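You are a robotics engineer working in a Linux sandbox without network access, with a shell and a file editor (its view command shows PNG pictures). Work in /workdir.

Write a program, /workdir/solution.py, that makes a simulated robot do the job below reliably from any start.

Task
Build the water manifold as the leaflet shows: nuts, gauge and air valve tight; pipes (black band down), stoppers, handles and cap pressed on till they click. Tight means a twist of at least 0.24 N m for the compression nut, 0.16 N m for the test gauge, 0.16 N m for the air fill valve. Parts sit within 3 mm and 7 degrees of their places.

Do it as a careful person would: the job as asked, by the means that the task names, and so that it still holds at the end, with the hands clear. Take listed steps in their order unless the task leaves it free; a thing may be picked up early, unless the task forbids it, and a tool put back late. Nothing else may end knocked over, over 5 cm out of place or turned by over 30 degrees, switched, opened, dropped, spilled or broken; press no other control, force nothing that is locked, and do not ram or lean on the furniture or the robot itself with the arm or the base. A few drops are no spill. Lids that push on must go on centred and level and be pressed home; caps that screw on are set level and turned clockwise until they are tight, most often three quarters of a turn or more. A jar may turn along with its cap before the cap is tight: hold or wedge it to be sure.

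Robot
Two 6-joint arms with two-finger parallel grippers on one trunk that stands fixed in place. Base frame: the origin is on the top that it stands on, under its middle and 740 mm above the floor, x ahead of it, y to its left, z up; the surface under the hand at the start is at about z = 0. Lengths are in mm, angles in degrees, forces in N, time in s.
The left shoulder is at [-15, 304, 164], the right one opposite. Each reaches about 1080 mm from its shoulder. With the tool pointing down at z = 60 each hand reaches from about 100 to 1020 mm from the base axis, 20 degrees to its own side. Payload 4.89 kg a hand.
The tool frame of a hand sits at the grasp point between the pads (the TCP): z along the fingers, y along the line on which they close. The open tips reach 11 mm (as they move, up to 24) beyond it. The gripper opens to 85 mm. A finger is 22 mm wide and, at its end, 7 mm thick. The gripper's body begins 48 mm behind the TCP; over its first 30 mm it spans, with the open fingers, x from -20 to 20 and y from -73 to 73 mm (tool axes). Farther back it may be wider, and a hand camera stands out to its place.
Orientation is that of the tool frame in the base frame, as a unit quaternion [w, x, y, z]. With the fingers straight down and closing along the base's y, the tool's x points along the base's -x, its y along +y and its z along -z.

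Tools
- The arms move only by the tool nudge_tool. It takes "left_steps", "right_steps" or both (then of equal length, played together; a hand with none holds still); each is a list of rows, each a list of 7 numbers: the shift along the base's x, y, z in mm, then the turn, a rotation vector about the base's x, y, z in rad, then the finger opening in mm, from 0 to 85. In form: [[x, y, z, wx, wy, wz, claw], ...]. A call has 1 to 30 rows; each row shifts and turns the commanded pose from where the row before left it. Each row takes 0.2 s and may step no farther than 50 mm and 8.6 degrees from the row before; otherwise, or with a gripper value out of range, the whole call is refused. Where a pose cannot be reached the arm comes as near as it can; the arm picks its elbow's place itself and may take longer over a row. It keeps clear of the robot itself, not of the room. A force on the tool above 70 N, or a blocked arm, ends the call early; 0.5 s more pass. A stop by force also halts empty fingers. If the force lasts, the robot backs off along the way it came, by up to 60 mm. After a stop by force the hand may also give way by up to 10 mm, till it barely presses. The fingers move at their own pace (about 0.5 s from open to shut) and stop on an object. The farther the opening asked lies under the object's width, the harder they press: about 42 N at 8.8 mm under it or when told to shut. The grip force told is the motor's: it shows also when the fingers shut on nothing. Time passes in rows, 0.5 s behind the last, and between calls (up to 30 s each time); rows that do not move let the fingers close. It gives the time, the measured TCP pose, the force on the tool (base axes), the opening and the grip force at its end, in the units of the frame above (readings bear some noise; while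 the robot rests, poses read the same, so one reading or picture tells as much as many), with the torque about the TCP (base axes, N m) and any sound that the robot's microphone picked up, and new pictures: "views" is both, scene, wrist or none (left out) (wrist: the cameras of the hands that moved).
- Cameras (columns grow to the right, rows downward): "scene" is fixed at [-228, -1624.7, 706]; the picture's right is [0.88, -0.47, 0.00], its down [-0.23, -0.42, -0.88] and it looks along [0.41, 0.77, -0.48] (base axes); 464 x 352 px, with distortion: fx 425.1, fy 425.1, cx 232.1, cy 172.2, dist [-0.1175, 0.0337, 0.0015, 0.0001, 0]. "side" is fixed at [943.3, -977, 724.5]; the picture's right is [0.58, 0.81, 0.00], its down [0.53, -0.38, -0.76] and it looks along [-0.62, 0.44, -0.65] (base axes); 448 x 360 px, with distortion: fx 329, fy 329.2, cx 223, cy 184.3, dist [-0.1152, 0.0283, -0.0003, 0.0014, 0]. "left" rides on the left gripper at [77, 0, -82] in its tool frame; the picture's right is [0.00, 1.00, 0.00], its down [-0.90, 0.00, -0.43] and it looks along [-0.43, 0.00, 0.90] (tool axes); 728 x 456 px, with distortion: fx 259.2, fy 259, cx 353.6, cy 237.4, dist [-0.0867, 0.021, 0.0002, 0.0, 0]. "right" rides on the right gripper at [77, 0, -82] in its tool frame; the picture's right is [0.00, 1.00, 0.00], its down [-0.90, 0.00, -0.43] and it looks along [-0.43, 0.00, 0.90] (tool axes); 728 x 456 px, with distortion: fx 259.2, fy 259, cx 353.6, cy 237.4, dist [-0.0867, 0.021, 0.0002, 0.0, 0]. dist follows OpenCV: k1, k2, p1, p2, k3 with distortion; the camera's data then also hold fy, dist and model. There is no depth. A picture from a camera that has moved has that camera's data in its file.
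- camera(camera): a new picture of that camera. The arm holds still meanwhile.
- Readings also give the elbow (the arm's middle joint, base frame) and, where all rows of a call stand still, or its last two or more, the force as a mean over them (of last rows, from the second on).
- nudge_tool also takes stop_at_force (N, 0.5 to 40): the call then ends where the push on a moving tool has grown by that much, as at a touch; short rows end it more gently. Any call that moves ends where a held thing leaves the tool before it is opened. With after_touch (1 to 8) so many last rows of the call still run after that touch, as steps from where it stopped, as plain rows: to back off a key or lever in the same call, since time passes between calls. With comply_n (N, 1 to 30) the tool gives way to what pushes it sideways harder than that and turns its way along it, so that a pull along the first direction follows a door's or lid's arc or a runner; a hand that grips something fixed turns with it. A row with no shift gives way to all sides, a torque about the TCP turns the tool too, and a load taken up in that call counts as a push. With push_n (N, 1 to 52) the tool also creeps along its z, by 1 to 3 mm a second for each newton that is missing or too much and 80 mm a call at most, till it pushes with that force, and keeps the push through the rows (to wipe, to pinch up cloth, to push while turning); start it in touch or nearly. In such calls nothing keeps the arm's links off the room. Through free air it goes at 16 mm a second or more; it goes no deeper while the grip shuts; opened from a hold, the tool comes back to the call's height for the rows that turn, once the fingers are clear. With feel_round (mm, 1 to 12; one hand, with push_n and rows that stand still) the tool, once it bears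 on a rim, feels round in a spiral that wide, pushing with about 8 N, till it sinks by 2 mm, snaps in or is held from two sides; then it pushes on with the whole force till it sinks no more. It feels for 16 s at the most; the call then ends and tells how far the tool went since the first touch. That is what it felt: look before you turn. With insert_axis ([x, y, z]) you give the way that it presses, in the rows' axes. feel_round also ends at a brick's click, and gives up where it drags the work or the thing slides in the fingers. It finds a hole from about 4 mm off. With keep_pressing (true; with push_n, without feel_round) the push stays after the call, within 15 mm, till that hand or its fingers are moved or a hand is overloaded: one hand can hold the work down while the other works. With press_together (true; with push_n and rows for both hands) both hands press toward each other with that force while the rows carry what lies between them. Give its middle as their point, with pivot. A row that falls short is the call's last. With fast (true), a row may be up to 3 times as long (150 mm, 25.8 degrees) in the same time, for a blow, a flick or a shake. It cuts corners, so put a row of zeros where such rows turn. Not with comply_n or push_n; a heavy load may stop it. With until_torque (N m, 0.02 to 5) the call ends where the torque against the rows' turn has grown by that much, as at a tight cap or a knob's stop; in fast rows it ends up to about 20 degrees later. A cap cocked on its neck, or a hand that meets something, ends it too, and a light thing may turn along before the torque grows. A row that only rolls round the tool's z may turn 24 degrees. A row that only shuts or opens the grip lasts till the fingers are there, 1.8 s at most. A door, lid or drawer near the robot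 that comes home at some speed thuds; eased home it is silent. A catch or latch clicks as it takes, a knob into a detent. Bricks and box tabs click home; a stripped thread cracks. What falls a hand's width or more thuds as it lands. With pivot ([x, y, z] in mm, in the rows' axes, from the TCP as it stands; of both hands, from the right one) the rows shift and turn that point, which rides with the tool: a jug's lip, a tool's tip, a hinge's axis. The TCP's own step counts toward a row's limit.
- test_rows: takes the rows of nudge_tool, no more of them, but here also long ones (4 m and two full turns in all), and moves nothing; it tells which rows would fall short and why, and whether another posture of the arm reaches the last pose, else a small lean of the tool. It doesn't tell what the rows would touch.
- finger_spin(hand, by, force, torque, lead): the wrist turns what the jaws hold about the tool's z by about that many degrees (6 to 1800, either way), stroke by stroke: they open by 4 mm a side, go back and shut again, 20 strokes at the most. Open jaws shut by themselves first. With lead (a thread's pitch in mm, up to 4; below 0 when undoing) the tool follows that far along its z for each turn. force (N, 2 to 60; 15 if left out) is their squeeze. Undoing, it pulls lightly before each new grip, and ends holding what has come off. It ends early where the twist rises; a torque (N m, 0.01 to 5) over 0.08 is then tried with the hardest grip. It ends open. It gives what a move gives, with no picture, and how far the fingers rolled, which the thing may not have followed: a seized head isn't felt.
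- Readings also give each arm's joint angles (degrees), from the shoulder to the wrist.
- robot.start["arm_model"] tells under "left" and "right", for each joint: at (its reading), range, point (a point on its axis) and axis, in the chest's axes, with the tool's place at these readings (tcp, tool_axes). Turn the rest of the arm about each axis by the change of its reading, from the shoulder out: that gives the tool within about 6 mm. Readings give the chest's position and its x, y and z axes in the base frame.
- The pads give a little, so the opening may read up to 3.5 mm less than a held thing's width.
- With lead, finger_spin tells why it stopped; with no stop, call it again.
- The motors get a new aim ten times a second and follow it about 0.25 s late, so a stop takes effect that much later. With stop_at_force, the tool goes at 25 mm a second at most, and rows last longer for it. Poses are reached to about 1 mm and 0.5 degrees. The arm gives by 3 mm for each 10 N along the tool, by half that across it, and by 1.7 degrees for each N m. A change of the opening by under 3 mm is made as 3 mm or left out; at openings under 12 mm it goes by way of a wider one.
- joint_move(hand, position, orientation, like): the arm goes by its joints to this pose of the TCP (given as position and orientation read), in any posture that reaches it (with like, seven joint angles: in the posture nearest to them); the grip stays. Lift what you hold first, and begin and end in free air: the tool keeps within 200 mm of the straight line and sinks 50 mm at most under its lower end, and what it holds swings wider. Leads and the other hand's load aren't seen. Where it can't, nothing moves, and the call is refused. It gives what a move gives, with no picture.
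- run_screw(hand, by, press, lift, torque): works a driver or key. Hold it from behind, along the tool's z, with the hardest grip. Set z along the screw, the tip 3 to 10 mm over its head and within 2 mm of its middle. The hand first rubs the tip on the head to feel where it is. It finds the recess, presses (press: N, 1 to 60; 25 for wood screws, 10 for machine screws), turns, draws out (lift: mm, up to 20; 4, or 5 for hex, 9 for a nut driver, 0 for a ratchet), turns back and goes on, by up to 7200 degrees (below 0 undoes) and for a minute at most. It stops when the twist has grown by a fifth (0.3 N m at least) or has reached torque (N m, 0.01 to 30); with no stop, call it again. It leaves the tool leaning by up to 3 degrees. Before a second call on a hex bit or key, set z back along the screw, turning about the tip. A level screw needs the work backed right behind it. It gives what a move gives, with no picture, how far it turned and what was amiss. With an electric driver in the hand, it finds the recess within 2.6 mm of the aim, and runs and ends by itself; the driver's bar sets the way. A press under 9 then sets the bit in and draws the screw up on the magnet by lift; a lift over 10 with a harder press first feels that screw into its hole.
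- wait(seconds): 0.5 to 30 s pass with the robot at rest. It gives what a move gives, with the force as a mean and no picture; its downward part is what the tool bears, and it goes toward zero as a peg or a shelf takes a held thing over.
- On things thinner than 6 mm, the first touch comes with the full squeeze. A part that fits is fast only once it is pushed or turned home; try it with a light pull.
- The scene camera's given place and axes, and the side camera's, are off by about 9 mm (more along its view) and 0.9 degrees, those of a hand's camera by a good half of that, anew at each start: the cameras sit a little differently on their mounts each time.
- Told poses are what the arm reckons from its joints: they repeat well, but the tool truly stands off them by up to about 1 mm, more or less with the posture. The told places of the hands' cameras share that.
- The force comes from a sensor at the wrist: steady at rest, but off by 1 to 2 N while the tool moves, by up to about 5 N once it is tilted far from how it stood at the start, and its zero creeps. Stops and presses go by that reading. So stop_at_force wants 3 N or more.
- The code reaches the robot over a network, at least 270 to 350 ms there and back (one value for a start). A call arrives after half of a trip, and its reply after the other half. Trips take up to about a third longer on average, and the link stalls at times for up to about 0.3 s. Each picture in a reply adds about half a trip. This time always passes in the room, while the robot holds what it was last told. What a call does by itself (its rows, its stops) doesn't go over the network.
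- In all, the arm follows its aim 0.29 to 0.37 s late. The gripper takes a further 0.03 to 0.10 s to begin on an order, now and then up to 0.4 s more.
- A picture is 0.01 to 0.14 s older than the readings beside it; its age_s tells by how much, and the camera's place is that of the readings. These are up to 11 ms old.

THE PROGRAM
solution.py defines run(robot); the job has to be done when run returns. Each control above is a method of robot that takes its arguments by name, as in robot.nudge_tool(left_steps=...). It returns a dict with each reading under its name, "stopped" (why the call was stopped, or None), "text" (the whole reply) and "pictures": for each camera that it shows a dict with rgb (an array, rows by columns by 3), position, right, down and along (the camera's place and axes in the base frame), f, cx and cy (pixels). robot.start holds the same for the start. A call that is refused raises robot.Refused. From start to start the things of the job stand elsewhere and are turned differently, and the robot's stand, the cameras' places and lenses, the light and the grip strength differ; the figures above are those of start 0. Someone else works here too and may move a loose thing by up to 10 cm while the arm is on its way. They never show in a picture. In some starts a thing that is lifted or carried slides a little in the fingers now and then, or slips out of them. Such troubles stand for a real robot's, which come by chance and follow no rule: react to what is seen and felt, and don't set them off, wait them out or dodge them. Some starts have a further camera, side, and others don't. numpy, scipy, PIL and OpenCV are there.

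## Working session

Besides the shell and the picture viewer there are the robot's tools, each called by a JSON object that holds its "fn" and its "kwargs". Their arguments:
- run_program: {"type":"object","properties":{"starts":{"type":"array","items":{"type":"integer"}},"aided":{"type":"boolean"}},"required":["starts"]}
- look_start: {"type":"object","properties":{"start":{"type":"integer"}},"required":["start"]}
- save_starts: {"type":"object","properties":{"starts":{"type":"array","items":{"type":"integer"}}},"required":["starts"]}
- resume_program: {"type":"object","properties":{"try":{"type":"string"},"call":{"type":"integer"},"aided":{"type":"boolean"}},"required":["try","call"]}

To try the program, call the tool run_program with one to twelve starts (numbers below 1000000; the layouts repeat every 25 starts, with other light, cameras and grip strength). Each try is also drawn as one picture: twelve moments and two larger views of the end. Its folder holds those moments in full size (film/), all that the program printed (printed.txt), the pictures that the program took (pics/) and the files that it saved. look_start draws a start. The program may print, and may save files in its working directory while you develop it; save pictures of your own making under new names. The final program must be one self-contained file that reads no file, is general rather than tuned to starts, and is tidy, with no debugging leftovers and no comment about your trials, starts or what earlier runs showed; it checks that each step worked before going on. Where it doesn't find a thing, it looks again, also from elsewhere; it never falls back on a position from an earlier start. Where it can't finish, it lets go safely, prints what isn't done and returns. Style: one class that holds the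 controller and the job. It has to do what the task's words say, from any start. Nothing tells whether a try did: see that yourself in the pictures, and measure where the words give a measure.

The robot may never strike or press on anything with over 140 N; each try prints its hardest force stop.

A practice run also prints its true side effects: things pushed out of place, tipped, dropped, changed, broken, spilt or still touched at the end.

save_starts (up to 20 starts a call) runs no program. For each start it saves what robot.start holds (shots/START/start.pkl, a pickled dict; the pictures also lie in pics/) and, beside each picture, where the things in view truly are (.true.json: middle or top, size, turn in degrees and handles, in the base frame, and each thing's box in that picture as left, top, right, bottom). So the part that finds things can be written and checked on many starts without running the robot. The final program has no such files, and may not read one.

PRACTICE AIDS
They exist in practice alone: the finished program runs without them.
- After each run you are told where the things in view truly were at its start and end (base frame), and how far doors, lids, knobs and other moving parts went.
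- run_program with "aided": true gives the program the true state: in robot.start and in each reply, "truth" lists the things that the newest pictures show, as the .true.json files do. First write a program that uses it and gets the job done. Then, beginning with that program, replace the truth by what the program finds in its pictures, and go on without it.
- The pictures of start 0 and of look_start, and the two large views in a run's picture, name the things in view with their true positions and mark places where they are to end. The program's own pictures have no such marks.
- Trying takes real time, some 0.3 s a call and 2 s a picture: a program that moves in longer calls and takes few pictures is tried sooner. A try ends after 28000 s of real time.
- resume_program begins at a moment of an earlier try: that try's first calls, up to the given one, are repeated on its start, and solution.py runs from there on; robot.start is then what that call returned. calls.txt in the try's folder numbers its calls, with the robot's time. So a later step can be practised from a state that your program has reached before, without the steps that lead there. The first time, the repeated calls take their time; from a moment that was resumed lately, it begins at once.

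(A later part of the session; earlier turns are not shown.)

```bash
cd /workdir; cat -n src/p1.py | sed -n 1,520p
```

```text
     1	"""Builds the water manifold.
     2	
     3	The hand cameras find the manifold, the pipe rack, the easel and the loose parts by fitting
     4	solid models to the pictures. A planner chooses for each part a hand, a grasp and a free way
     5	to its place, and force, height, finger gap and the click tell whether the step has worked.
     6	Lengths are in mm, angles in degrees unless a name says otherwise; poses are 4 x 4 matrices.
     7	"""
     8	import heapq
     9	from collections import Counter
    10	from functools import lru_cache
    11	from types import SimpleNamespace as Record
    12	
    13	import cv2
    14	import numpy as np
    15	from numpy.linalg import inv, norm
    16	from scipy.ndimage import binary_fill_holes, binary_opening, distance_transform_edt
    17	from scipy.optimize import least_squares
    18	from scipy.spatial import ConvexHull
    19	from scipy.spatial.transform import Rotation
    20	
    21	# ---------------------------------------------------------------- geometry
    22	
    23	UP = np.array([0.0, 0.0, 1.0])
    24	
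    25	
    26	def turn(axis, degrees):
    27	    return Rotation.from_euler(axis, degrees, degrees=True).as_matrix()
    28	
    29	
    30	def pose(place=(0, 0, 0), yaw=0.0, attitude=np.eye(3)):
    31	    frame = np.eye(4)
    32	    frame[:3, :3] = turn("z", yaw) @ attitude
    33	    frame[:3, 3] = place
    34	    return frame
    35	
    36	
    37	def twist(values):
    38	    """The pose given by a shift and a rotation vector in degrees."""
    39	    return pose(values[:3], 0, Rotation.from_rotvec(np.radians(values[3:])).as_matrix())
    40	
    41	
    42	def apply(frame, points):
    43	    return np.asarray(points, float) @ frame[:3, :3].T + frame[:3, 3]
    44	
    45	
    46	def shifted(frames, by):
    47	    frames = np.array(frames)
    48	    frames[..., :3, 3] += by
    49	    return frames
    50	
    51	
    52	def backed(frames, distance):
    53	    """Tool poses drawn back along the fingers."""
    54	    return shifted(frames, -distance * frames[..., :3, 2])
    55	
    56	
    57	def spun(frame, centre, angles):
    58	    """Copies of a pose, turned by each angle about the upright through centre."""
    59	    return np.array([pose(centre, angle) for angle in angles]) @ shifted(frame, -np.asarray(centre))
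    60	
    61	
    62	def down(tilt):
    63	    """Attitude of a tool that points down; a positive tilt brings its camera above it."""
    64	    return np.diag([-1.0, 1.0, -1.0]) @ turn("y", tilt)
    65	
    66	
    67	def heading(vector):
    68	    return np.degrees(np.arctan2(vector[1], vector[0]))
    69	
    70	
    71	# ---------------------------------------------------------------- solid models
    72	
    73	def circle(radius, corners=32, phase=0.0):
    74	    angles = np.radians(phase + np.arange(corners) * 360 / corners)
    75	    return radius * np.c_[np.cos(angles), np.sin(angles)]
    76	
    77	
    78	def layers(*sections):
    79	    """The corners of a convex solid, from its outlines at several heights."""
    80	    return np.vstack([np.c_[outline, np.full(len(outline), z)] for outline, z in sections])
    81	
    82	
    83	def cylinder(radius, foot, top, at=(0, 0)):
    84	    return layers((circle(radius) + at, foot), (circle(radius) + at, top))
    85	
    86	
    87	def box(x0, x1, y0, y1, z0, z1, chamfer=0.0):
    88	    if chamfer:
    89	        inset = chamfer * np.repeat(1 - np.eye(3), 2, axis=1) * np.tile([1, -1], 3)
    90	        return np.vstack([box(*limits) for limits in [x0, x1, y0, y1, z0, z1] + inset])
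    91	    return np.array([[x, y, z] for x in (x0, x1) for y in (y0, y1) for z in (z0, z1)], float)
    92	
    93	
    94	def shape(solids, covers=()):
    95	    """Edges and faces of a union of convex solids; covers only hide what lies behind them."""
    96	    edges, planes, skins = [], [], []
    97	    for index, corners in enumerate([*solids, *covers]):
    98	        hull = ConvexHull(corners)
    99	        planes.append(np.unique(hull.equations.round(5), axis=0))
   100	        face, side = np.nonzero(hull.neighbors > np.arange(len(hull.neighbors))[:, None])
   101	        normals = hull.equations[face, :3], hull.equations[hull.neighbors[face, side], :3]
   102	        ends = [corners[hull.simplices[face, (side + k) % 3]] for k in (1, 2)]
   103	        found = np.stack([*ends, *normals], 1)[np.sum(normals[0] * normals[1], 1) < 0.9999]
   104	        long = [np.linspace(a, b, int(norm(b - a) / 20) + 2) for a, b, _, _ in found if norm(b - a) > 30]
   105	        skins.append(np.vstack([corners, *long]))
   106	        if index < len(solids):
   107	            edges.append(found)
   108	    start, end, left, right = np.concatenate(edges).transpose(1, 0, 2)
   109	    return Record(solids=list(solids), planes=planes, skins=skins, start=start, end=end,
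   110	                  left=left, right=right, sharp=np.sum(left * right, 1) < 0.93)
   111	
   112	
   113	def block(frame, x0, x1, y0, y1, z0, z1, rounding=0.0):
   114	    """An obstacle: a box in the given frame, grown sideways by rounding (so also a cylinder)."""
   115	    centre = frame @ pose([(x0 + x1) / 2, (y0 + y1) / 2, (z0 + z1) / 2])
   116	    half = np.array([x1 - x0, y1 - y0, z1 - z0]) / 2
   117	    extent = abs(centre[:3, :3]) @ (half + [rounding, rounding, 0])
   118	    return Record(frame=centre, half=half, rounding=rounding, extent=extent)
   119	
   120	
   121	def post(frame, radius, foot, top, at=(0, 0)):
   122	    return block(frame, at[0], at[0], at[1], at[1], foot, top, radius)
   123	
   124	
   125	# The manifold's x runs along its bar from the air valve to the gauge; its valves point to -y.
   126	BAR_Y, VALVE_Y, AIR_X, GAUGE_X = 12.5, -32.5, -130, 135
   127	OUTLETS = {"red": -65, "white": 0, "blue": 65}
   128	
   129	
   130	def manifold_solids():
   131	    solids = [box(-170, 170, -57.5, 57.5, 0, 18.2), box(-152, 152, -3.5, 28.5, 18.2, 51, 3),
   132	              cylinder(6.35, 51, 63, (AIR_X, BAR_Y)), cylinder(6.35, 51, 62, (GAUGE_X, BAR_Y))]
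   133	    for x in OUTLETS.values():
   134	        at = (x, BAR_Y)
   135	        solids += [cylinder(11.5, 51, 68, at), box(x - 12, x + 12, -43.4, -3.5, 18.2, 45.2, 2.8),
   136	                   np.vstack([cylinder(5.25, 68, 82, at), cylinder(3.7, 82, 84, at)]),
   137	                   np.vstack([box(x - 4.75, x + 4.75, -34.85, -30.15, 45.2, 56.7),
   138	                              box(x - 4.75, x + 4.75, -33.65, -31.35, 56.7, 58.2)])]
   139	    for x in (-100, 100):
   140	        solids += [box(x - 6, x + 6, -5, 30, 18.2, 52.7), box(x - 6, x + 6, -19.3, 44.3, 18.2, 20)]
   141	    return solids
   142	
   143	
   144	def manifold_blocks(frame):
   145	    blocks = [block(frame, -170, 170, -57.5, 57.5, 0, 20), block(frame, -166, 166, -4, 29, 0, 52),
   146	              post(frame, 6.5, 0, 63, (AIR_X, BAR_Y)), post(frame, 6.5, 0, 63, (GAUGE_X, BAR_Y))]
   147	    for x in OUTLETS.values():
   148	        blocks += [post(frame, 11.5, 0, 68, (x, BAR_Y)), post(frame, 5.5, 0, 84, (x, BAR_Y)),
   149	                   block(frame, x - 12, x + 12, -44, 0, 0, 46), block(frame, x - 5, x + 5, -35, -30, 0, 58)]
   150	    return blocks
   151	
   152	
   153	def handle_solids():
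   154	    hub = [(-5.5, 0), (5.5, 0), (5.5, 15.2), (-5.5, 15.2)]
   155	    wing = np.array([(5.5, 0), (12, 0), (21, 5), (21, 19.3), (5.5, 15.2)])
   156	    return [np.array([[x, y, z] for x, z in outline for y in (-7, 7)], float)
   157	            for outline in (hub, wing, wing * [-1, 1])]
   158	
   159	
   160	MANIFOLD = shape(manifold_solids())
   161	RACK_BOXES = [(-75, 75, -20, 80, 0, 8), (-75, 75, 40, 80, 8, 26)]
   162	RACK_PEGS, RACK_TOP = (-50, 0, 50), 8
   163	RACK = shape([box(*limits) for limits in RACK_BOXES])
   164	EASEL_LEAN = pose(attitude=turn("y", 30))
   165	EASEL = shape([apply(EASEL_LEAN, box(-2, 10, -225, 225, 0, 310)), box(0, 170, -225, 225, 0, 2)])
   166	
   167	# Each part stands on its origin with z up, as it is mounted.
   168	#   tones: its colours     radius, height: its bulk     side: height of its axis when it lies
   169	#   width: what the fingers close on, least and most     opening: the gap that passes over it
   170	#   standing: height of the fingertips over its foot     lying: their place along its axis
   171	KINDS = {
   172	    "pipe": Record(model=shape([cylinder(7.5, 0, 90), cylinder(5.7, 90, 90.1)]),
   173	                   tones=tuple(OUTLETS), radius=7.5, height=90, side=7.5,
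   174	                   width=(15, 15), opening=35, standing=21, lying=36),
   175	    "ring": Record(model=shape([cylinder(10.7, 0, 9.4), cylinder(8.9, -0.1, 9.5)]),
   176	                   tones=("copper",), radius=10.7, height=9.4, side=10.3,
   177	                   width=(20, 21.5), opening=34, standing=2, lying=5),
   178	    "nut": Record(model=shape([cylinder(16.7, 0, 21.7), cylinder(8.9, 21.7, 21.8), cylinder(11.5, -0.1, 0)]),
   179	                  tones=("brass", "copper"), radius=17, height=21.7, side=15.7,
   180	                  width=(31.3, 34), opening=47, standing=6, lying=14),
   181	    "stopper": Record(model=shape([layers((circle(3.5), 0), (circle(5), 1.5), (circle(5), 14)),
   182	                                   cylinder(10.1, 14, 27)]),
   183	                      tones=("black",), radius=10.3, height=27, side=10.1,
   184	                      width=(20, 21.5), opening=34, standing=15, lying=20.5),
   185	    "handle": Record(model=shape(handle_solids()),
   186	                     tones=tuple(OUTLETS), radius=21, height=19.3, side=7,
   187	                     width=(42, 42), opening=55, standing=10, lying=14),
   188	    "valve": Record(model=shape([layers((circle(13.3, 6, 30), 0), (circle(13.3, 6, 30), 16.8)),
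   189	                                 layers((circle(10), 16.8), (circle(3.1), 20)), cylinder(3.1, 20, 41.3)]),
   190	                    tones=("brass", "copper"), radius=13.4, height=41.3, side=11.7,
   191	                    width=(23.2, 27), opening=40, standing=4, lying=14),
   192	    "cap": Record(model=shape([cylinder(7.5, 0, 14.2)]),
   193	                  tones=("brass",), radius=7.5, height=14.2, side=7.5,
   194	                  width=(14, 15.5), opening=29, standing=4, lying=11),
   195	    "gauge": Record(model=shape([cylinder(12.5, 0, 21.5), cylinder(25.4, 21.5, 37.5),
   196	                                 cylinder(25.9, 37.5, 43.3), cylinder(23.1, 43.3, 43.4)]),
   197	                    tones=("white", "black"), radius=26, height=43.4, side=25.9,
   198	                    width=(49.5, 52), opening=68, standing=25, lying=33),
   199	}
   200	RESTS = {"pipe": ("lying", "standing"), "ring": ("standing", "lying"),
   201	         "stopper": ("lying", "inverted"), "valve": ("lying", "standing"),
   202	         "handle": ("lying", "standing", "inverted")}
   203	
   204	
   205	def rests(kind):
   206	    return RESTS.get(kind, ("standing", "lying", "inverted"))
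   207	
   208	
   209	def resting(kind, rest, x, y, yaw):
   210	    """The pose of a part that rests on the table with its middle over x, y."""
   211	    spec = KINDS[kind]
   212	    if rest == "lying":
   213	        return pose([x, y, spec.side], yaw, turn("x", 90)) @ pose([0, 0, -spec.height / 2])
   214	    if rest == "inverted":
   215	        return pose([x, y, spec.height], yaw, turn("x", 180))
   216	    return pose([x, y, 0], yaw)
   217	
   218	
   219	def rest_of(frame):
   220	    return ("inverted", "lying", "standing")[int(np.round(frame[2, 2])) + 1]
   221	
   222	
   223	def make_part(kind, tone, frame, score=1.3, racked=False):
   224	    """score tells how well the part fitted the picture, range from how far that was taken."""
   225	    return Record(kind=kind, tone=tone, pose=frame, score=score, range=300.0, racked=racked, home=False)
   226	
   227	
   228	def doubt(part):
   229	    return part.range * (1.6 - part.score) ** 2
   230	
   231	
   232	def middle(part):
   233	    return apply(part.pose, [0, 0, KINDS[part.kind].height / 2])
   234	
   235	
   236	def part_blocks(kind, frame):
   237	    if kind == "handle":
   238	        return [block(frame, -21, 21, -7, 7, 0, 19.3)]
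   239	    if kind == "valve":
   240	        return [post(frame, 13.4, 0, 19), post(frame, 3.5, 0, 41.3)]
   241	    return [post(frame, KINDS[kind].radius, 0, KINDS[kind].height)]
   242	
   243	
   244	# ---------------------------------------------------------------- the gripper
   245	
   246	def tip(gap):
   247	    """How far the fingertips reach beyond the TCP."""
   248	    return np.sqrt(57.15 ** 2 - (gap / 2 - 6.5) ** 2) - 32.5
   249	
   250	
   251	def finger_boxes(gap):
   252	    """(frame, limits) of the pads and links of both fingers, in tool axes."""
   253	    end, face = tip(gap), gap / 2
   254	    swing = np.array([0, face - 6.5, end + 32.5])
   255	    inner_root, outer_root = np.array([0, 12.7, -76.5]), np.array([0, 30.6, -83])
   256	    knuckle = outer_root + turn("x", 41.2 - np.degrees(np.arcsin(swing[1] / 57.15))) @ [0, 31.5, -4.1]
   257	
   258	    def link(a, b, half_width, radius):
   259	        frame = pose(a, 0, turn("x", np.degrees(np.arctan2(a[1] - b[1], b[2] - a[2]))))
   260	        return frame, (-half_width, half_width, -radius, radius, -0.7 * radius, norm(b - a) + 0.7 * radius)
   261	
   262	    boxes = [(pose(), (-11, 11, face, face + 6.5, end - 37.5, end)),
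   263	             (pose(), (-8, 8, face + 6.5, face + 12.5, end - 42, end - 8)),
   264	             link(inner_root + swing, outer_root + swing, 13.5, 7),
   265	             link(outer_root + swing, knuckle, 13.5, 8), link(inner_root, inner_root + swing, 19.5, 6)]
   266	    return [(pose(yaw=yaw) @ frame, limits) for yaw in (0, 180) for frame, limits in boxes]
   267	
   268	
   269	PALM_BOXES = [(pose(), (-20, 20, -42, 42, -75, -48)), (pose(), (-32, 32, -42, 42, -101, -75))]
   270	CAMERA_BOXES = [(pose(), (62, 98, -17, 17, -119, -82)), (pose(), (36, 64, -9, 9, -128, -108)),
   271	                (pose(), (-56, -33, -17, 17, -124, -84))]
   272	
   273	
   274	@lru_cache(maxsize=None)
   275	def hand_spheres(gap):
   276	    """Rows of x, y, z and radius that cover the gripper; the pads' have no radius."""
   277	    spheres = [[0, 0, z, 39] for z in (-125, -150, -175, -200)]
   278	    for index, (frame, limits) in enumerate(finger_boxes(gap) + PALM_BOXES + CAMERA_BOXES):
   279	        step, radius = (8, 0) if index in (0, 5) else (14, 1)
   280	        low, high = np.reshape(limits, (3, 2)).T
   281	        axes = [np.linspace(a, b, int(np.ceil((b - a) / step)) + 1) for a, b in zip(low, high)]
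   282	        grid = np.stack(np.meshgrid(*axes), -1).reshape(-1, 3)
   283	        skin = apply(frame, grid[((grid == low) | (grid == high)).any(1)])
   284	        spheres.extend(np.c_[skin, np.full(len(skin), radius)])
   285	    return np.array(spheres)
   286	
   287	
   288	def load_spheres(kind, hold):
   289	    """Spheres that cover a part held at the pose hold, in tool axes."""
   290	    spec = KINDS[kind]
   291	    if kind == "handle":
   292	        centres, radius = np.array([[x, 0, z] for x in (-16, -5, 5, 16) for z in (5, 14)]), 8
   293	    else:
   294	        radius = spec.radius
   295	        inset = min(radius, spec.height) / 2
   296	        centres = np.linspace(inset * UP, (spec.height - inset) * UP, int(spec.height / radius) + 1)
   297	    return np.c_[apply(hold, centres), np.full(len(centres), radius + 1)]
   298	
   299	
   300	# ---------------------------------------------------------------- pictures
   301	
   302	def make_view(picture, mount, tool, gap, slack):
   303	    """A picture with its camera, the mat in it, and the area that the fingers hide."""
   304	    left, _, right = np.linalg.svd(np.array([picture[key] for key in ("right", "down", "along")]).T)
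   305	    told = pose(picture["position"], 0, left @ right)
   306	    rgb = picture["rgb"].astype(np.float32)
   307	    view = Record(told=told, eye=told @ mount, tool=tool, gap=gap, size=rgb.shape[:2],
   308	                  lens=np.array([[picture["f"], 0, picture["cx"]],
   309	                                 [0, picture.get("fy", picture["f"]), picture["cy"]], [0, 0, 1]]),
   310	                  distortion=np.array(picture.get("dist", np.zeros(5)), float),
   311	                  image=cv2.GaussianBlur(np.log(rgb + 25), (0, 0), 0.6))
   312	    red, green, blue = np.log(cv2.GaussianBlur(rgb, (0, 0), 0.7) + 12).transpose(2, 0, 1)
   313	    hue = np.dstack([red - green, blue - green])
   314	    greenish = hue[::3, ::3][(abs(hue[::3, ::3, 1] + 0.36) < 0.24) & (green[::3, ::3] > 4)]
   315	    mat_hue = np.array([-0.08, -0.35])
   316	    if len(greenish) > 100:
   317	        mat_hue = np.median(greenish[greenish[:, 0] <= np.percentile(greenish[:, 0], 20)], 0)
   318	        for _ in range(3):
   319	            mat_hue = np.median(greenish[norm(greenish - mat_hue, axis=1) < 0.1], 0)
   320	    hue -= mat_hue.astype(np.float32)
   321	    off_hue = norm(hue / np.float32([0.15, 0.2]), axis=2)
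   322	    weight = ((off_hue < 0.7) & (red < np.log(242 + 12))).astype(np.float32) + 1e-4
   323	    light = green - cv2.GaussianBlur(green * weight, (0, 0), 7) / cv2.GaussianBlur(weight, (0, 0), 7)
   324	    view.tone = np.dstack([hue, light])
   325	    view.mat = (np.hypot(off_hue, light / 0.55) < 1) & (red < np.log(242 + 12))
   326	    mask_fingers(view, slack)
   327	    return view
   328	
   329	
   330	def mask_fingers(view, slack):
   331	    solids = [apply(frame, box(*limits)) for frame, limits in finger_boxes(view.gap) + PALM_BOXES]
   332	    view.fingers = grown(silhouette(view, solids, view.tool), slack)
   333	
   334	
   335	def grown(mask, pixels):
   336	    disc = cv2.getStructuringElement(cv2.MORPH_ELLIPSE, (2 * pixels + 1, 2 * pixels + 1))
   337	    return cv2.dilate(mask.astype(np.uint8), disc) > 0
   338	
   339	
   340	def project(view, points):
   341	    """Pixels of points; those behind the camera fall far outside the picture."""
   342	    local = (points - view.eye[:3, 3]) @ view.eye[:3, :3]
   343	    flat = local[..., :2] / np.maximum(local[..., 2:], 1e-3)
   344	    flat /= np.maximum(norm(flat, axis=-1, keepdims=True) / 3, 1)
   345	    x, y = flat[..., 0], flat[..., 1]
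   346	    k1, k2, p1, p2, k3 = view.distortion
   347	    r2 = x * x + y * y
   348	    scale = 1 + r2 * (k1 + r2 * (k2 + r2 * k3))
   349	    bent = np.stack([x * scale + 2 * p1 * x * y + p2 * (r2 + 2 * x * x),
   350	                     y * scale + p1 * (r2 + 2 * y * y) + 2 * p2 * x * y], -1)
   351	    return bent * view.lens.diagonal()[:2] + view.lens[:2, 2]
   352	
   353	
   354	def on_level(view, pixel, height):
   355	    """The point at this height that a pixel shows."""
   356	    flat = cv2.undistortPoints(np.array([[pixel]], float), view.lens, view.distortion).ravel()
   357	    ray = view.eye[:3, :3] @ [*flat, 1]
   358	    return view.eye[:3, 3] + ray * (height - view.eye[2, 3]) / min(ray[2], -1e-3)
   359	
   360	
   361	def sample(view, layer, pixels, margin=2):
   362	    """The layer's values at the pixels, and which of them the picture shows."""
   363	    size = np.array(view.size[::-1])
   364	    u, v = np.moveaxis(np.clip(pixels.round(), 0, size - 1).astype(int), -1, 0)
   365	    inside = ((pixels > margin) & (pixels < size - 1 - margin)).all(-1)
   366	    return layer[v, u], inside & ~view.fingers[v, u]
   367	
   368	
   369	def silhouette(view, solids, frame, corner=(0, 0), size=None):
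   370	    mask = np.zeros(size or view.size, np.uint8)
   371	    for corners in solids:
   372	        pixels = (project(view, apply(frame, corners)) - corner) * 16
   373	        cv2.fillConvexPoly(mask, cv2.convexHull(pixels.round().astype(np.int32)), 255, cv2.LINE_8, 4)
   374	    return mask > 0
   375	
   376	
   377	def visible_edges(model, eye, step):
   378	    """Points on the outlines and sharp edges that are seen from eye, with their directions."""
   379	    sight = eye - model.start
   380	    left, right = np.sum(model.left * sight, 1) > 0, np.sum(model.right * sight, 1) > 0
   381	    shown = (left ^ right) | (model.sharp & left)
   382	    along = (model.end - model.start)[shown]
   383	    lengths = norm(along, axis=1)
   384	    reach = np.cumsum(lengths)
   385	    stations = np.arange(step / 2, reach[-1], step)
   386	    edge = np.searchsorted(reach, stations)
   387	    directions = along[edge] / lengths[edge, None]
   388	    points = model.end[shown][edge] - directions * (reach[edge] - stations)[:, None]
   389	    seen = np.ones(len(points), bool)
   390	    for planes in model.planes:
   391	        rate = (eye - points) @ planes[:, :3].T
   392	        rate[abs(rate) < 1e-9] = 1e-9
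   393	        cut = -(points @ planes[:, :3].T + planes[:, 3] + 0.05) / rate
   394	        seen &= np.where(rate < 0, cut, 0).max(1).clip(0) >= np.where(rate > 0, cut, 1).min(1)
   395	    return points[seen], directions[seen]
   396	
   397	
   398	def nearest_edges(view, pixels, normals, width):
   399	    """How far along each normal the picture has an edge, and how clear that edge is."""
   400	    offsets = np.arange(-width - 1, width + 1.01, 0.5)
   401	    profile = 0
   402	    for side in (-1, 0, 1):
   403	        spots = pixels[:, None] + normals[:, None] * offsets[:, None] + side * normals[:, None, ::-1] * [1, -1]
   404	        profile += cv2.remap(view.image, spots.astype(np.float32), None, cv2.INTER_LINEAR) / 3
   405	    slope = norm(profile[:, 2:] - profile[:, :-2], axis=2)
   406	    before, here, after, offsets = slope[:, :-2], slope[:, 1:-1], slope[:, 2:], offsets[2:-2]
   407	    merit = ((here >= after) & (here > before)) * np.sqrt(here) * np.exp(-(offsets / width) ** 2)
   408	    best = np.arange(len(pixels)), merit.argmax(1)
   409	    before, here, after, found = before[best], here[best], after[best], merit[best] > 0
   410	    between = 0.25 * (before - after) / np.minimum(before - 2 * here + after, -1e-6)
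   411	    return offsets[best[1]] + between * found, np.clip((here - 0.04) / 0.16, 0, 1) * found
   412	
   413	
   414	def fit(views, model, place, spread, widths, step, start=None):
   415	    """Fits the values from which place(values, view) makes the model's pose.
   416	
   417	    The values are expected within spread of zero. Returns them with the share of the model's
   418	    edges that the pictures confirm."""
   419	    values = np.zeros(len(spread)) if start is None else start
   420	    stiffness, quality = 1 / np.square(spread), 0.0
   421	    for width in widths:
   422	        matches, weights = [], []
   423	        for view in views:
   424	            frame = place(values, view)
   425	            points, directions = visible_edges(model, apply(inv(frame), view.eye[:3, 3]), step)
   426	            pixels = project(view, apply(frame, points))
   427	            seen = sample(view, view.mat, pixels, 6)[1]
   428	            if seen.sum() < 5:
   429	                continue
   430	            points, pixels = points[seen], pixels[seen]
   431	            normals = (project(view, apply(frame, points + 0.1 * directions[seen])) - pixels)[:, ::-1] * [1, -1]
   432	            normals /= norm(normals, axis=1, keepdims=True) + 1e-9
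   433	            offsets, clearness = nearest_edges(view, pixels, normals, width)
   434	            matches.append((view, points, normals, pixels + normals * offsets[:, None]))
   435	            weights.append(clearness)
   436	        if not matches:
   437	            return values, 0.0
   438	
   439	        def misses(trial):
   440	            return np.concatenate([np.sum((project(view, apply(place(trial, view), points)) - found) * normals, 1)
   441	                                   for view, points, normals, found in matches])
   442	
   443	        weights, miss, change = np.concatenate(weights), misses(values), np.zeros(len(values))
   444	        slopes = np.array([misses(values + unit / 100) - miss for unit in np.eye(len(values))]).T * 100
   445	        for _ in range(5):
   446	            trust = weights / (1 + ((miss + slopes @ change) / (0.3 * width)) ** 2)
   447	            change = -np.linalg.solve(slopes.T @ (slopes * trust[:, None]) + np.diag(stiffness),
   448	                                      slopes.T @ (trust * miss) + stiffness * values)
   449	        values = values + change
   450	        quality = np.mean(weights * (abs(miss + slopes @ change) < 0.8))
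   451	    return values, quality
   452	
   453	
   454	def slid(frame, values, centre=None):
   455	    """A pose shifted by x and y, turned by an angle about centre, and perhaps raised."""
   456	    centre = frame[:3, 3] if centre is None else centre
   457	    return shifted(spun(frame, centre, values[2:3])[0], [values[0], values[1], sum(values[3:])])
   458	
   459	
   460	def fit_on_table(views, model, frame, spread, widths, step, centre=None):
   461	    values, quality = fit(views, model, lambda trial, view: slid(frame, trial, centre), spread, widths, step)
   462	    return slid(frame, values[:3], centre), quality
   463	
   464	
   465	def tone_of(tones):
   466	    """The name of the mean colour of pixels, given by their hue and light beside the mat's."""
   467	    warm, cool, light = tones.mean(0) - [0.12, 0.17, 0]
   468	    if np.hypot(warm, cool) < 0.17:
   469	        return "white" if light > -0.05 else "black"
   470	    return ("blue", "brass", "copper", "red", "blue")[np.searchsorted([-140, -65, -28, 55], heading([warm, cool]))]
   471	
   472	
   473	def recognise(view, blob, unknown, corner):
   474	    """The part that fits a patch of the picture best, or None.
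   475	
   476	    blob and unknown are masks of a window with its top left at corner."""
   477	    window = np.s_[corner[1]:corner[1] + blob.shape[0], corner[0]:corner[0] + blob.shape[1]]
   478	    tone = tone_of(view.tone[window][blob & ~view.mat[window]])
   479	    centre = np.argwhere(blob).mean(0)[::-1] + corner
   480	
   481	    def overlap(kind, frame):
   482	        drawn = silhouette(view, KINDS[kind].model.solids, frame, corner, blob.shape)
   483	        shown = drawn & ~unknown
   484	        if shown.sum() <= 0.7 * drawn.sum():
   485	            return 0.0, centre
   486	        return (shown & blob).sum() / (shown | blob).sum(), np.argwhere(shown).mean(0)[::-1] + corner
   487	
   488	    guesses = []
   489	    for kind, spec in KINDS.items():
   490	        for rest in rests(kind) if tone in spec.tones else ():
   491	            if (kind, rest, tone) == ("gauge", "inverted", "white"):
   492	                continue
   493	            level = spec.side if rest == "lying" else spec.height / 2
   494	            spot = on_level(view, centre, level)
   495	            for yaw in range(0, 360, 15) if rest == "lying" or kind == "handle" else (0,):
   496	                frame = resting(kind, rest, *spot[:2], yaw)
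   497	                share, drawn_centre = overlap(kind, frame)
   498	                if share < 0.2:
   499	                    break
   500	                frame = shifted(frame, spot - on_level(view, drawn_centre, level))
   501	                guesses.append((overlap(kind, frame)[0] + 0.04 * (rest == rests(kind)[0]), kind, frame))
   502	    guesses.sort(key=lambda guess: -guess[0])
   503	    tried, fits = [], [(0.0, None)]
   504	    for share, kind, frame in guesses:
   505	        if share < max(0.6, guesses[0][0] - 0.15) or len(tried) == 5:
   506	            break
   507	        if any(kind == other and np.trace(frame[:3, :3].T @ turned) > 2.6 for other, turned in tried):
   508	            continue
   509	        tried.append((kind, frame[:3, :3]))
   510	        part = make_part(kind, tone, frame)
   511	        part.range = norm(middle(part) - view.eye[:3, 3])
   512	        part.pose, quality = fit_on_table([view], KINDS[kind].model, frame, (3, 3, 10),
   513	                                          (3, 2, 1.5, 1.2), part.range / 250, middle(part))
   514	        share = overlap(kind, part.pose)[0]
   515	        part.score = share + 0.5 * quality
   516	        if share > 0.66 and quality > 0.3 and part.score > 0.93:
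   517	            fits.append((part.score + part.range / 2500 * (rest_of(frame) == rests(kind)[0]), part))
   518	    return max(fits, key=lambda found: found[0])[1]
   519	
   520	
```

```bash
cd /workdir; cat -n src/p1.py | sed -n 520,720p
```

```text
   520	
   521	def find_parts(view, unknown, around):
   522	    """The parts that lie on the mat outside the unknown area, within reach of around."""
   523	    count, labels, stats, centres = cv2.connectedComponentsWithStats((~view.mat & ~unknown).astype(np.uint8))
   524	    parts = []
   525	    for label in range(1, count):
   526	        left, top, width, height, area = stats[label]
   527	        spot = on_level(view, centres[label], 10)
   528	        distance = norm(spot - view.eye[:3, 3])
   529	        pixel = distance / view.lens[0, 0]
   530	        cut = min(left, top, view.size[1] - left - width, view.size[0] - top - height) < 2
   531	        if cut or distance > 620 or norm(spot[:2] - around[:2]) > 640 or not 70 < area * pixel ** 2 < 12000:
   532	            continue
   533	        pad = max(width, height) // 3 + 4
   534	        corner = np.maximum([left - pad, top - pad], 0)
   535	        window = np.s_[corner[1]:top + height + pad, corner[0]:left + width + pad]
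   536	        blob = binary_fill_holes(labels[window] == label)
   537	        runs_on = (unknown & ~view.mat)[window][grown(blob, 1) & ~blob].mean() > 0.15
   538	        part = not runs_on and recognise(view, blob, unknown[window], corner)
   539	        if part:
   540	            parts.append(part)
   541	    return parts
   542	
   543	
   544	# ---------------------------------------------------------------- the table from above
   545	
   546	CELL = 5.0
   547	TABLE = np.stack(np.meshgrid(np.arange(-250, 900, CELL), np.arange(-1300, 1000, CELL), [0.0],
   548	                             indexing="ij"), -1)[:, :, 0]
   549	
   550	
   551	def from_above(view, layer, height=0.0):
   552	    """A layer of the picture as a map of the table at a height, and where it is seen."""
   553	    points = TABLE + height * UP
   554	    values, seen = sample(view, layer, project(view, points))
   555	    seen &= norm(points - view.eye[:3, 3], axis=2) < 900
   556	    return values & seen, seen
   557	
   558	
   559	def best_matches(layer, rectangles, yaws, count):
   560	    """(score, pose) where a pattern of (x0, x1, y0, y1, weight) rectangles agrees with a map."""
   561	    offsets = np.stack(np.meshgrid(*[np.arange(-48, 49) * CELL] * 2, indexing="ij"), -1)
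   562	    scores, matches = [], []
   563	    for yaw in yaws:
   564	        x, y = np.moveaxis(offsets @ turn("z", yaw)[:2, :2], -1, 0)
   565	        pattern = sum(weight * ((x >= x0) & (x <= x1) & (y >= y0) & (y <= y1))
   566	                      for x0, x1, y0, y1, weight in rectangles).astype(np.float32)
   567	        scores.append(cv2.filter2D(layer.astype(np.float32), -1, pattern / abs(pattern).sum(),
   568	                                   borderType=cv2.BORDER_CONSTANT))
   569	    scores = np.array(scores)
   570	    for _ in range(count):
   571	        k, i, j = np.unravel_index(scores.argmax(), scores.shape)
   572	        matches.append((scores[k, i, j], pose(TABLE[i, j], yaws[k])))
   573	        scores[:, max(i - 4, 0):i + 5, max(j - 4, 0):j + 5] = -1
   574	    return matches
   575	
   576	
   577	def bare_share(view, solids, frame):
   578	    """How much of the place where these solids should be seen shows the bare mat."""
   579	    inner = ~grown(~silhouette(view, solids, frame), 1) & ~view.fingers
   580	    return (inner & view.mat).sum() / max(inner.sum(), 30)
   581	
   582	
   583	def find_board(views, model, taken=False):
   584	    """(quality, pose) of the best fit of a model on a wooden board, off the part of the map that is taken."""
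   585	    (x0, y0, _), (x1, y1, _) = model.solids[0].min(0), model.solids[0].max(0)
   586	    votes = 0
   587	    for view in views:
   588	        wood = from_above(view, ~view.mat & (view.tone[..., 1] < 0.08), 15)[0]
   589	        votes = votes + 1.0 * wood - from_above(view, view.mat, 15)[0]
   590	    pattern = [(x0 - 20, x1 + 20, y0 - 20, y1 + 20, -1.5), (x0, x1, y0, y1, 2.5)]
   591	    fits = [(0.0, None)]
   592	    for score, frame in best_matches(np.where(taken, 0, np.sign(votes)), pattern, range(0, 180, 5), 4):
   593	        shown = [sample(view, view.mat, project(view, apply(frame, model.skins[0])))[1].mean() for view in views]
   594	        guesses = spun(frame, apply(frame, [(x0 + x1) / 2, (y0 + y1) / 2, 0]), (0, 180))
   595	        for k in np.argsort(shown)[-3:]:
   596	            for guess in guesses if score > 0.45 and shown[k] > 0.7 else ():
   597	                found, quality = fit_on_table([views[k]], model, guess, (8, 8, 4, 4), (8, 6, 4, 3, 2, 1.5), 5)
   598	                fits.append((quality - 2 * bare_share(views[k], model.solids[:1], found), found))
   599	    return max(fits, key=lambda found: found[0])
   600	
   601	
   602	def settle(view, model, frame):
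   603	    """(quality, pose) of the best fit of a model that is within about 15 mm of frame."""
   604	    fits = [fit_on_table([view], model, shifted(frame, [x, y, 0]), (6, 6, 3, 4), (8, 6, 4, 3, 2, 1.5), 6)[::-1]
   605	            for x in (-10, 0, 10) for y in (-10, 0, 10)]
   606	    return max(fits, key=lambda found: found[0])
   607	
   608	
   609	def find_easel(bare, seen, behind):
   610	    """(score, pose) of the foot of the easel that stands behind a place, facing the robot."""
   611	    near = (abs(TABLE[..., 1] - behind[1]) < 420) & (TABLE[..., 0] > behind[0] + 100)
   612	    pattern = [(-25, 60, -240, 240, -1), (0, 60, -210, 210, 1), (0, 30, -210, 210, 1)]
   613	    return best_matches((seen - 2.0 * bare) * near, pattern, np.arange(-24, 25, 1.5), 1)[0]
   614	
   615	
   616	# ---------------------------------------------------------------- the arms
   617	
   618	JOINT_RANGE = np.array([[-165, -90, 12, -60, 15, -170], [165, 107, 157, 222, 165, 170]])
   619	
   620	
   621	def arm_geometry(start, name):
   622	    """Link lengths from the robot's arm model; the left arm is the right one mirrored."""
   623	    model, chest = start["arm_model"][name], np.array(start["chest position"])
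   624	    points, axes = np.array(model["point"]) + chest, np.array(model["axis"])
   625	    side = np.sign(-points[0, 1])
   626	    lateral = axes[1] * side
   627	    return Record(name=name, base=points[0], mirror=np.array([1, side, 1]),
   628	                  upper=norm(np.cross(points[3] - points[1], lateral)),
   629	                  fore=norm(np.cross(points[4] - points[3], lateral)),
   630	                  offset=(points[5] - points[0]) @ lateral,
   631	                  wrist=(points[5] - points[6]) @ axes[5] * side,
   632	                  hand=(model["tcp"] + chest - points[5]) @ np.array(model["tool_axes"])[2])
   633	
   634	
   635	def dot(a, b):
   636	    return np.sum(a * b, -1)
   637	
   638	
   639	def joints_for(arm, tools):
   640	    """The six joint angles for each tool pose, with the elbow up; NaN where there are none."""
   641	    x, z = tools[..., :3, 0] * arm.mirror, tools[..., :3, 2] * arm.mirror
   642	    wrist = (tools[..., :3, 3] - arm.base) * arm.mirror - arm.hand * z
   643	    with np.errstate(invalid="ignore", divide="ignore"):
   644	        pan = np.arctan2(wrist[..., 1], wrist[..., 0]) - np.arcsin(arm.offset / norm(wrist[..., :2], axis=-1))
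   645	        outward = np.stack([np.cos(pan), np.sin(pan), 0 * pan], -1)
   646	        lateral = np.cross(UP, outward)
   647	        link = np.cross(z, lateral)
   648	        link /= norm(link, axis=-1, keepdims=True)
   649	        out, rise = dot(wrist - arm.wrist * link, outward), wrist[..., 2] - arm.wrist * link[..., 2]
   650	        elbow = np.arccos((out ** 2 + rise ** 2 - arm.upper ** 2 - arm.fore ** 2) / (2 * arm.upper * arm.fore))
   651	        lift = np.arctan2(out, rise) - np.arctan2(arm.fore * np.sin(elbow), arm.upper + arm.fore * np.cos(elbow))
   652	        return np.degrees(np.stack([pan, lift, elbow, lift + elbow + np.arctan2(link[..., 2], dot(link, outward)),
   653	                                    np.arccos(dot(z, lateral)),
   654	                                    np.arctan2(dot(np.cross(x, link), z), -dot(link, x))], -1))
   655	
   656	
   657	def posture(arm, joints):
   658	    """Tool poses for rows of joint angles, with the links as (from, to, radius) capsules."""
   659	    pan, lift, elbow, bend, swing, roll = np.radians(joints).T[..., None]
   660	    outward = np.hstack([np.cos(pan), np.sin(pan), 0 * pan])
   661	    lateral = np.cross(UP, outward)
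   662	
   663	    def way(angle):
   664	        return outward * np.sin(angle) + UP * np.cos(angle)
   665	
   666	    link = way(lift + elbow - bend + np.pi / 2)
   667	    z = lateral * np.cos(swing) + np.cross(lateral, link) * np.sin(swing)
   668	    x = (-link * np.cos(roll) - np.cross(z, link) * np.sin(roll)) * arm.mirror
   669	    crook = arm.upper * way(lift)
   670	    end = crook + arm.fore * way(lift + elbow)
   671	    knob = end + arm.offset * lateral
   672	    wrist = knob + arm.wrist * link
   673	    links = [(0 * lateral, 150 * lateral, 62), (138 * lateral, crook + 138 * lateral, 50),
   674	             (crook + 150 * lateral, crook, 58), (crook + 7 * lateral, end + 7 * lateral, 42),
   675	             (end - 15 * lateral, knob, 46), (knob - 25 * link, wrist, 46), (wrist - 25 * z, wrist + 70 * z, 46)]
   676	    tools = np.tile(np.eye(4), (len(joints), 1, 1))
   677	    tools[:, :3] = np.stack([x, np.cross(z * arm.mirror, x), z * arm.mirror,
   678	                             arm.base + (wrist + arm.hand * z) * arm.mirror], -1)
   679	    return tools, [(arm.base + a * arm.mirror, arm.base + b * arm.mirror, radius) for a, b, radius in links]
   680	
   681	
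   682	def beads(links):
   683	    """Spheres along capsules: centres for each posture, and radii."""
   684	    centres, radii = [], []
   685	    for a, b, radius in links:
   686	        for share in np.linspace(0, 1, int(norm(b[0] - a[0]) / 30) + 2):
   687	            centres.append(a + share * (b - a))
   688	            radii.append(radius)
   689	    return np.stack(centres, 1), np.array(radii)
   690	
   691	
   692	def capsule_distance(centres, radii, a, b, radius):
   693	    """For each posture, the least distance of its spheres from a capsule."""
   694	    a, along = np.reshape(a, (-1, 1, 3)), np.reshape(np.subtract(b, a), (-1, 1, 3))
   695	    share = np.clip(dot(centres - a, along) / dot(along, along), 0, 1)
   696	    return (norm(centres - a - share[..., None] * along, axis=-1) - radii).min(1) - radius
   697	
   698	
   699	FAR = 30.0
   700	
   701	
   702	def block_distance(centres, radii, blocks):
   703	    """For each posture, the least distance of its spheres from the blocks, up to FAR."""
   704	    least = np.full(len(centres), FAR)
   705	    low, high = (centres - radii[:, None]).min(1) - FAR, (centres + radii[:, None]).max(1) + FAR
   706	    for item in blocks:
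   707	        centre = item.frame[:3, 3]
   708	        near = np.flatnonzero(((low < centre + item.extent) & (high > centre - item.extent)).all(1))
   709	        posture_of, sphere = np.nonzero(centres[near, :, 2] - radii < centre[2] + item.extent[2] + FAR)
   710	        if len(sphere):
   711	            beyond = abs((centres[near[posture_of], sphere] - centre) @ item.frame[:3, :3]) - item.half
   712	            side = norm(beyond[:, :2].clip(0), axis=1) + beyond[:, :2].max(1).clip(None, 0) - item.rounding
   713	            top = beyond[:, 2]
   714	            distance = np.hypot(side.clip(0), top.clip(0)) + np.maximum(side, top).clip(None, 0)
   715	            np.minimum.at(least, near[posture_of], distance - radii[sphere])
   716	    return least
```

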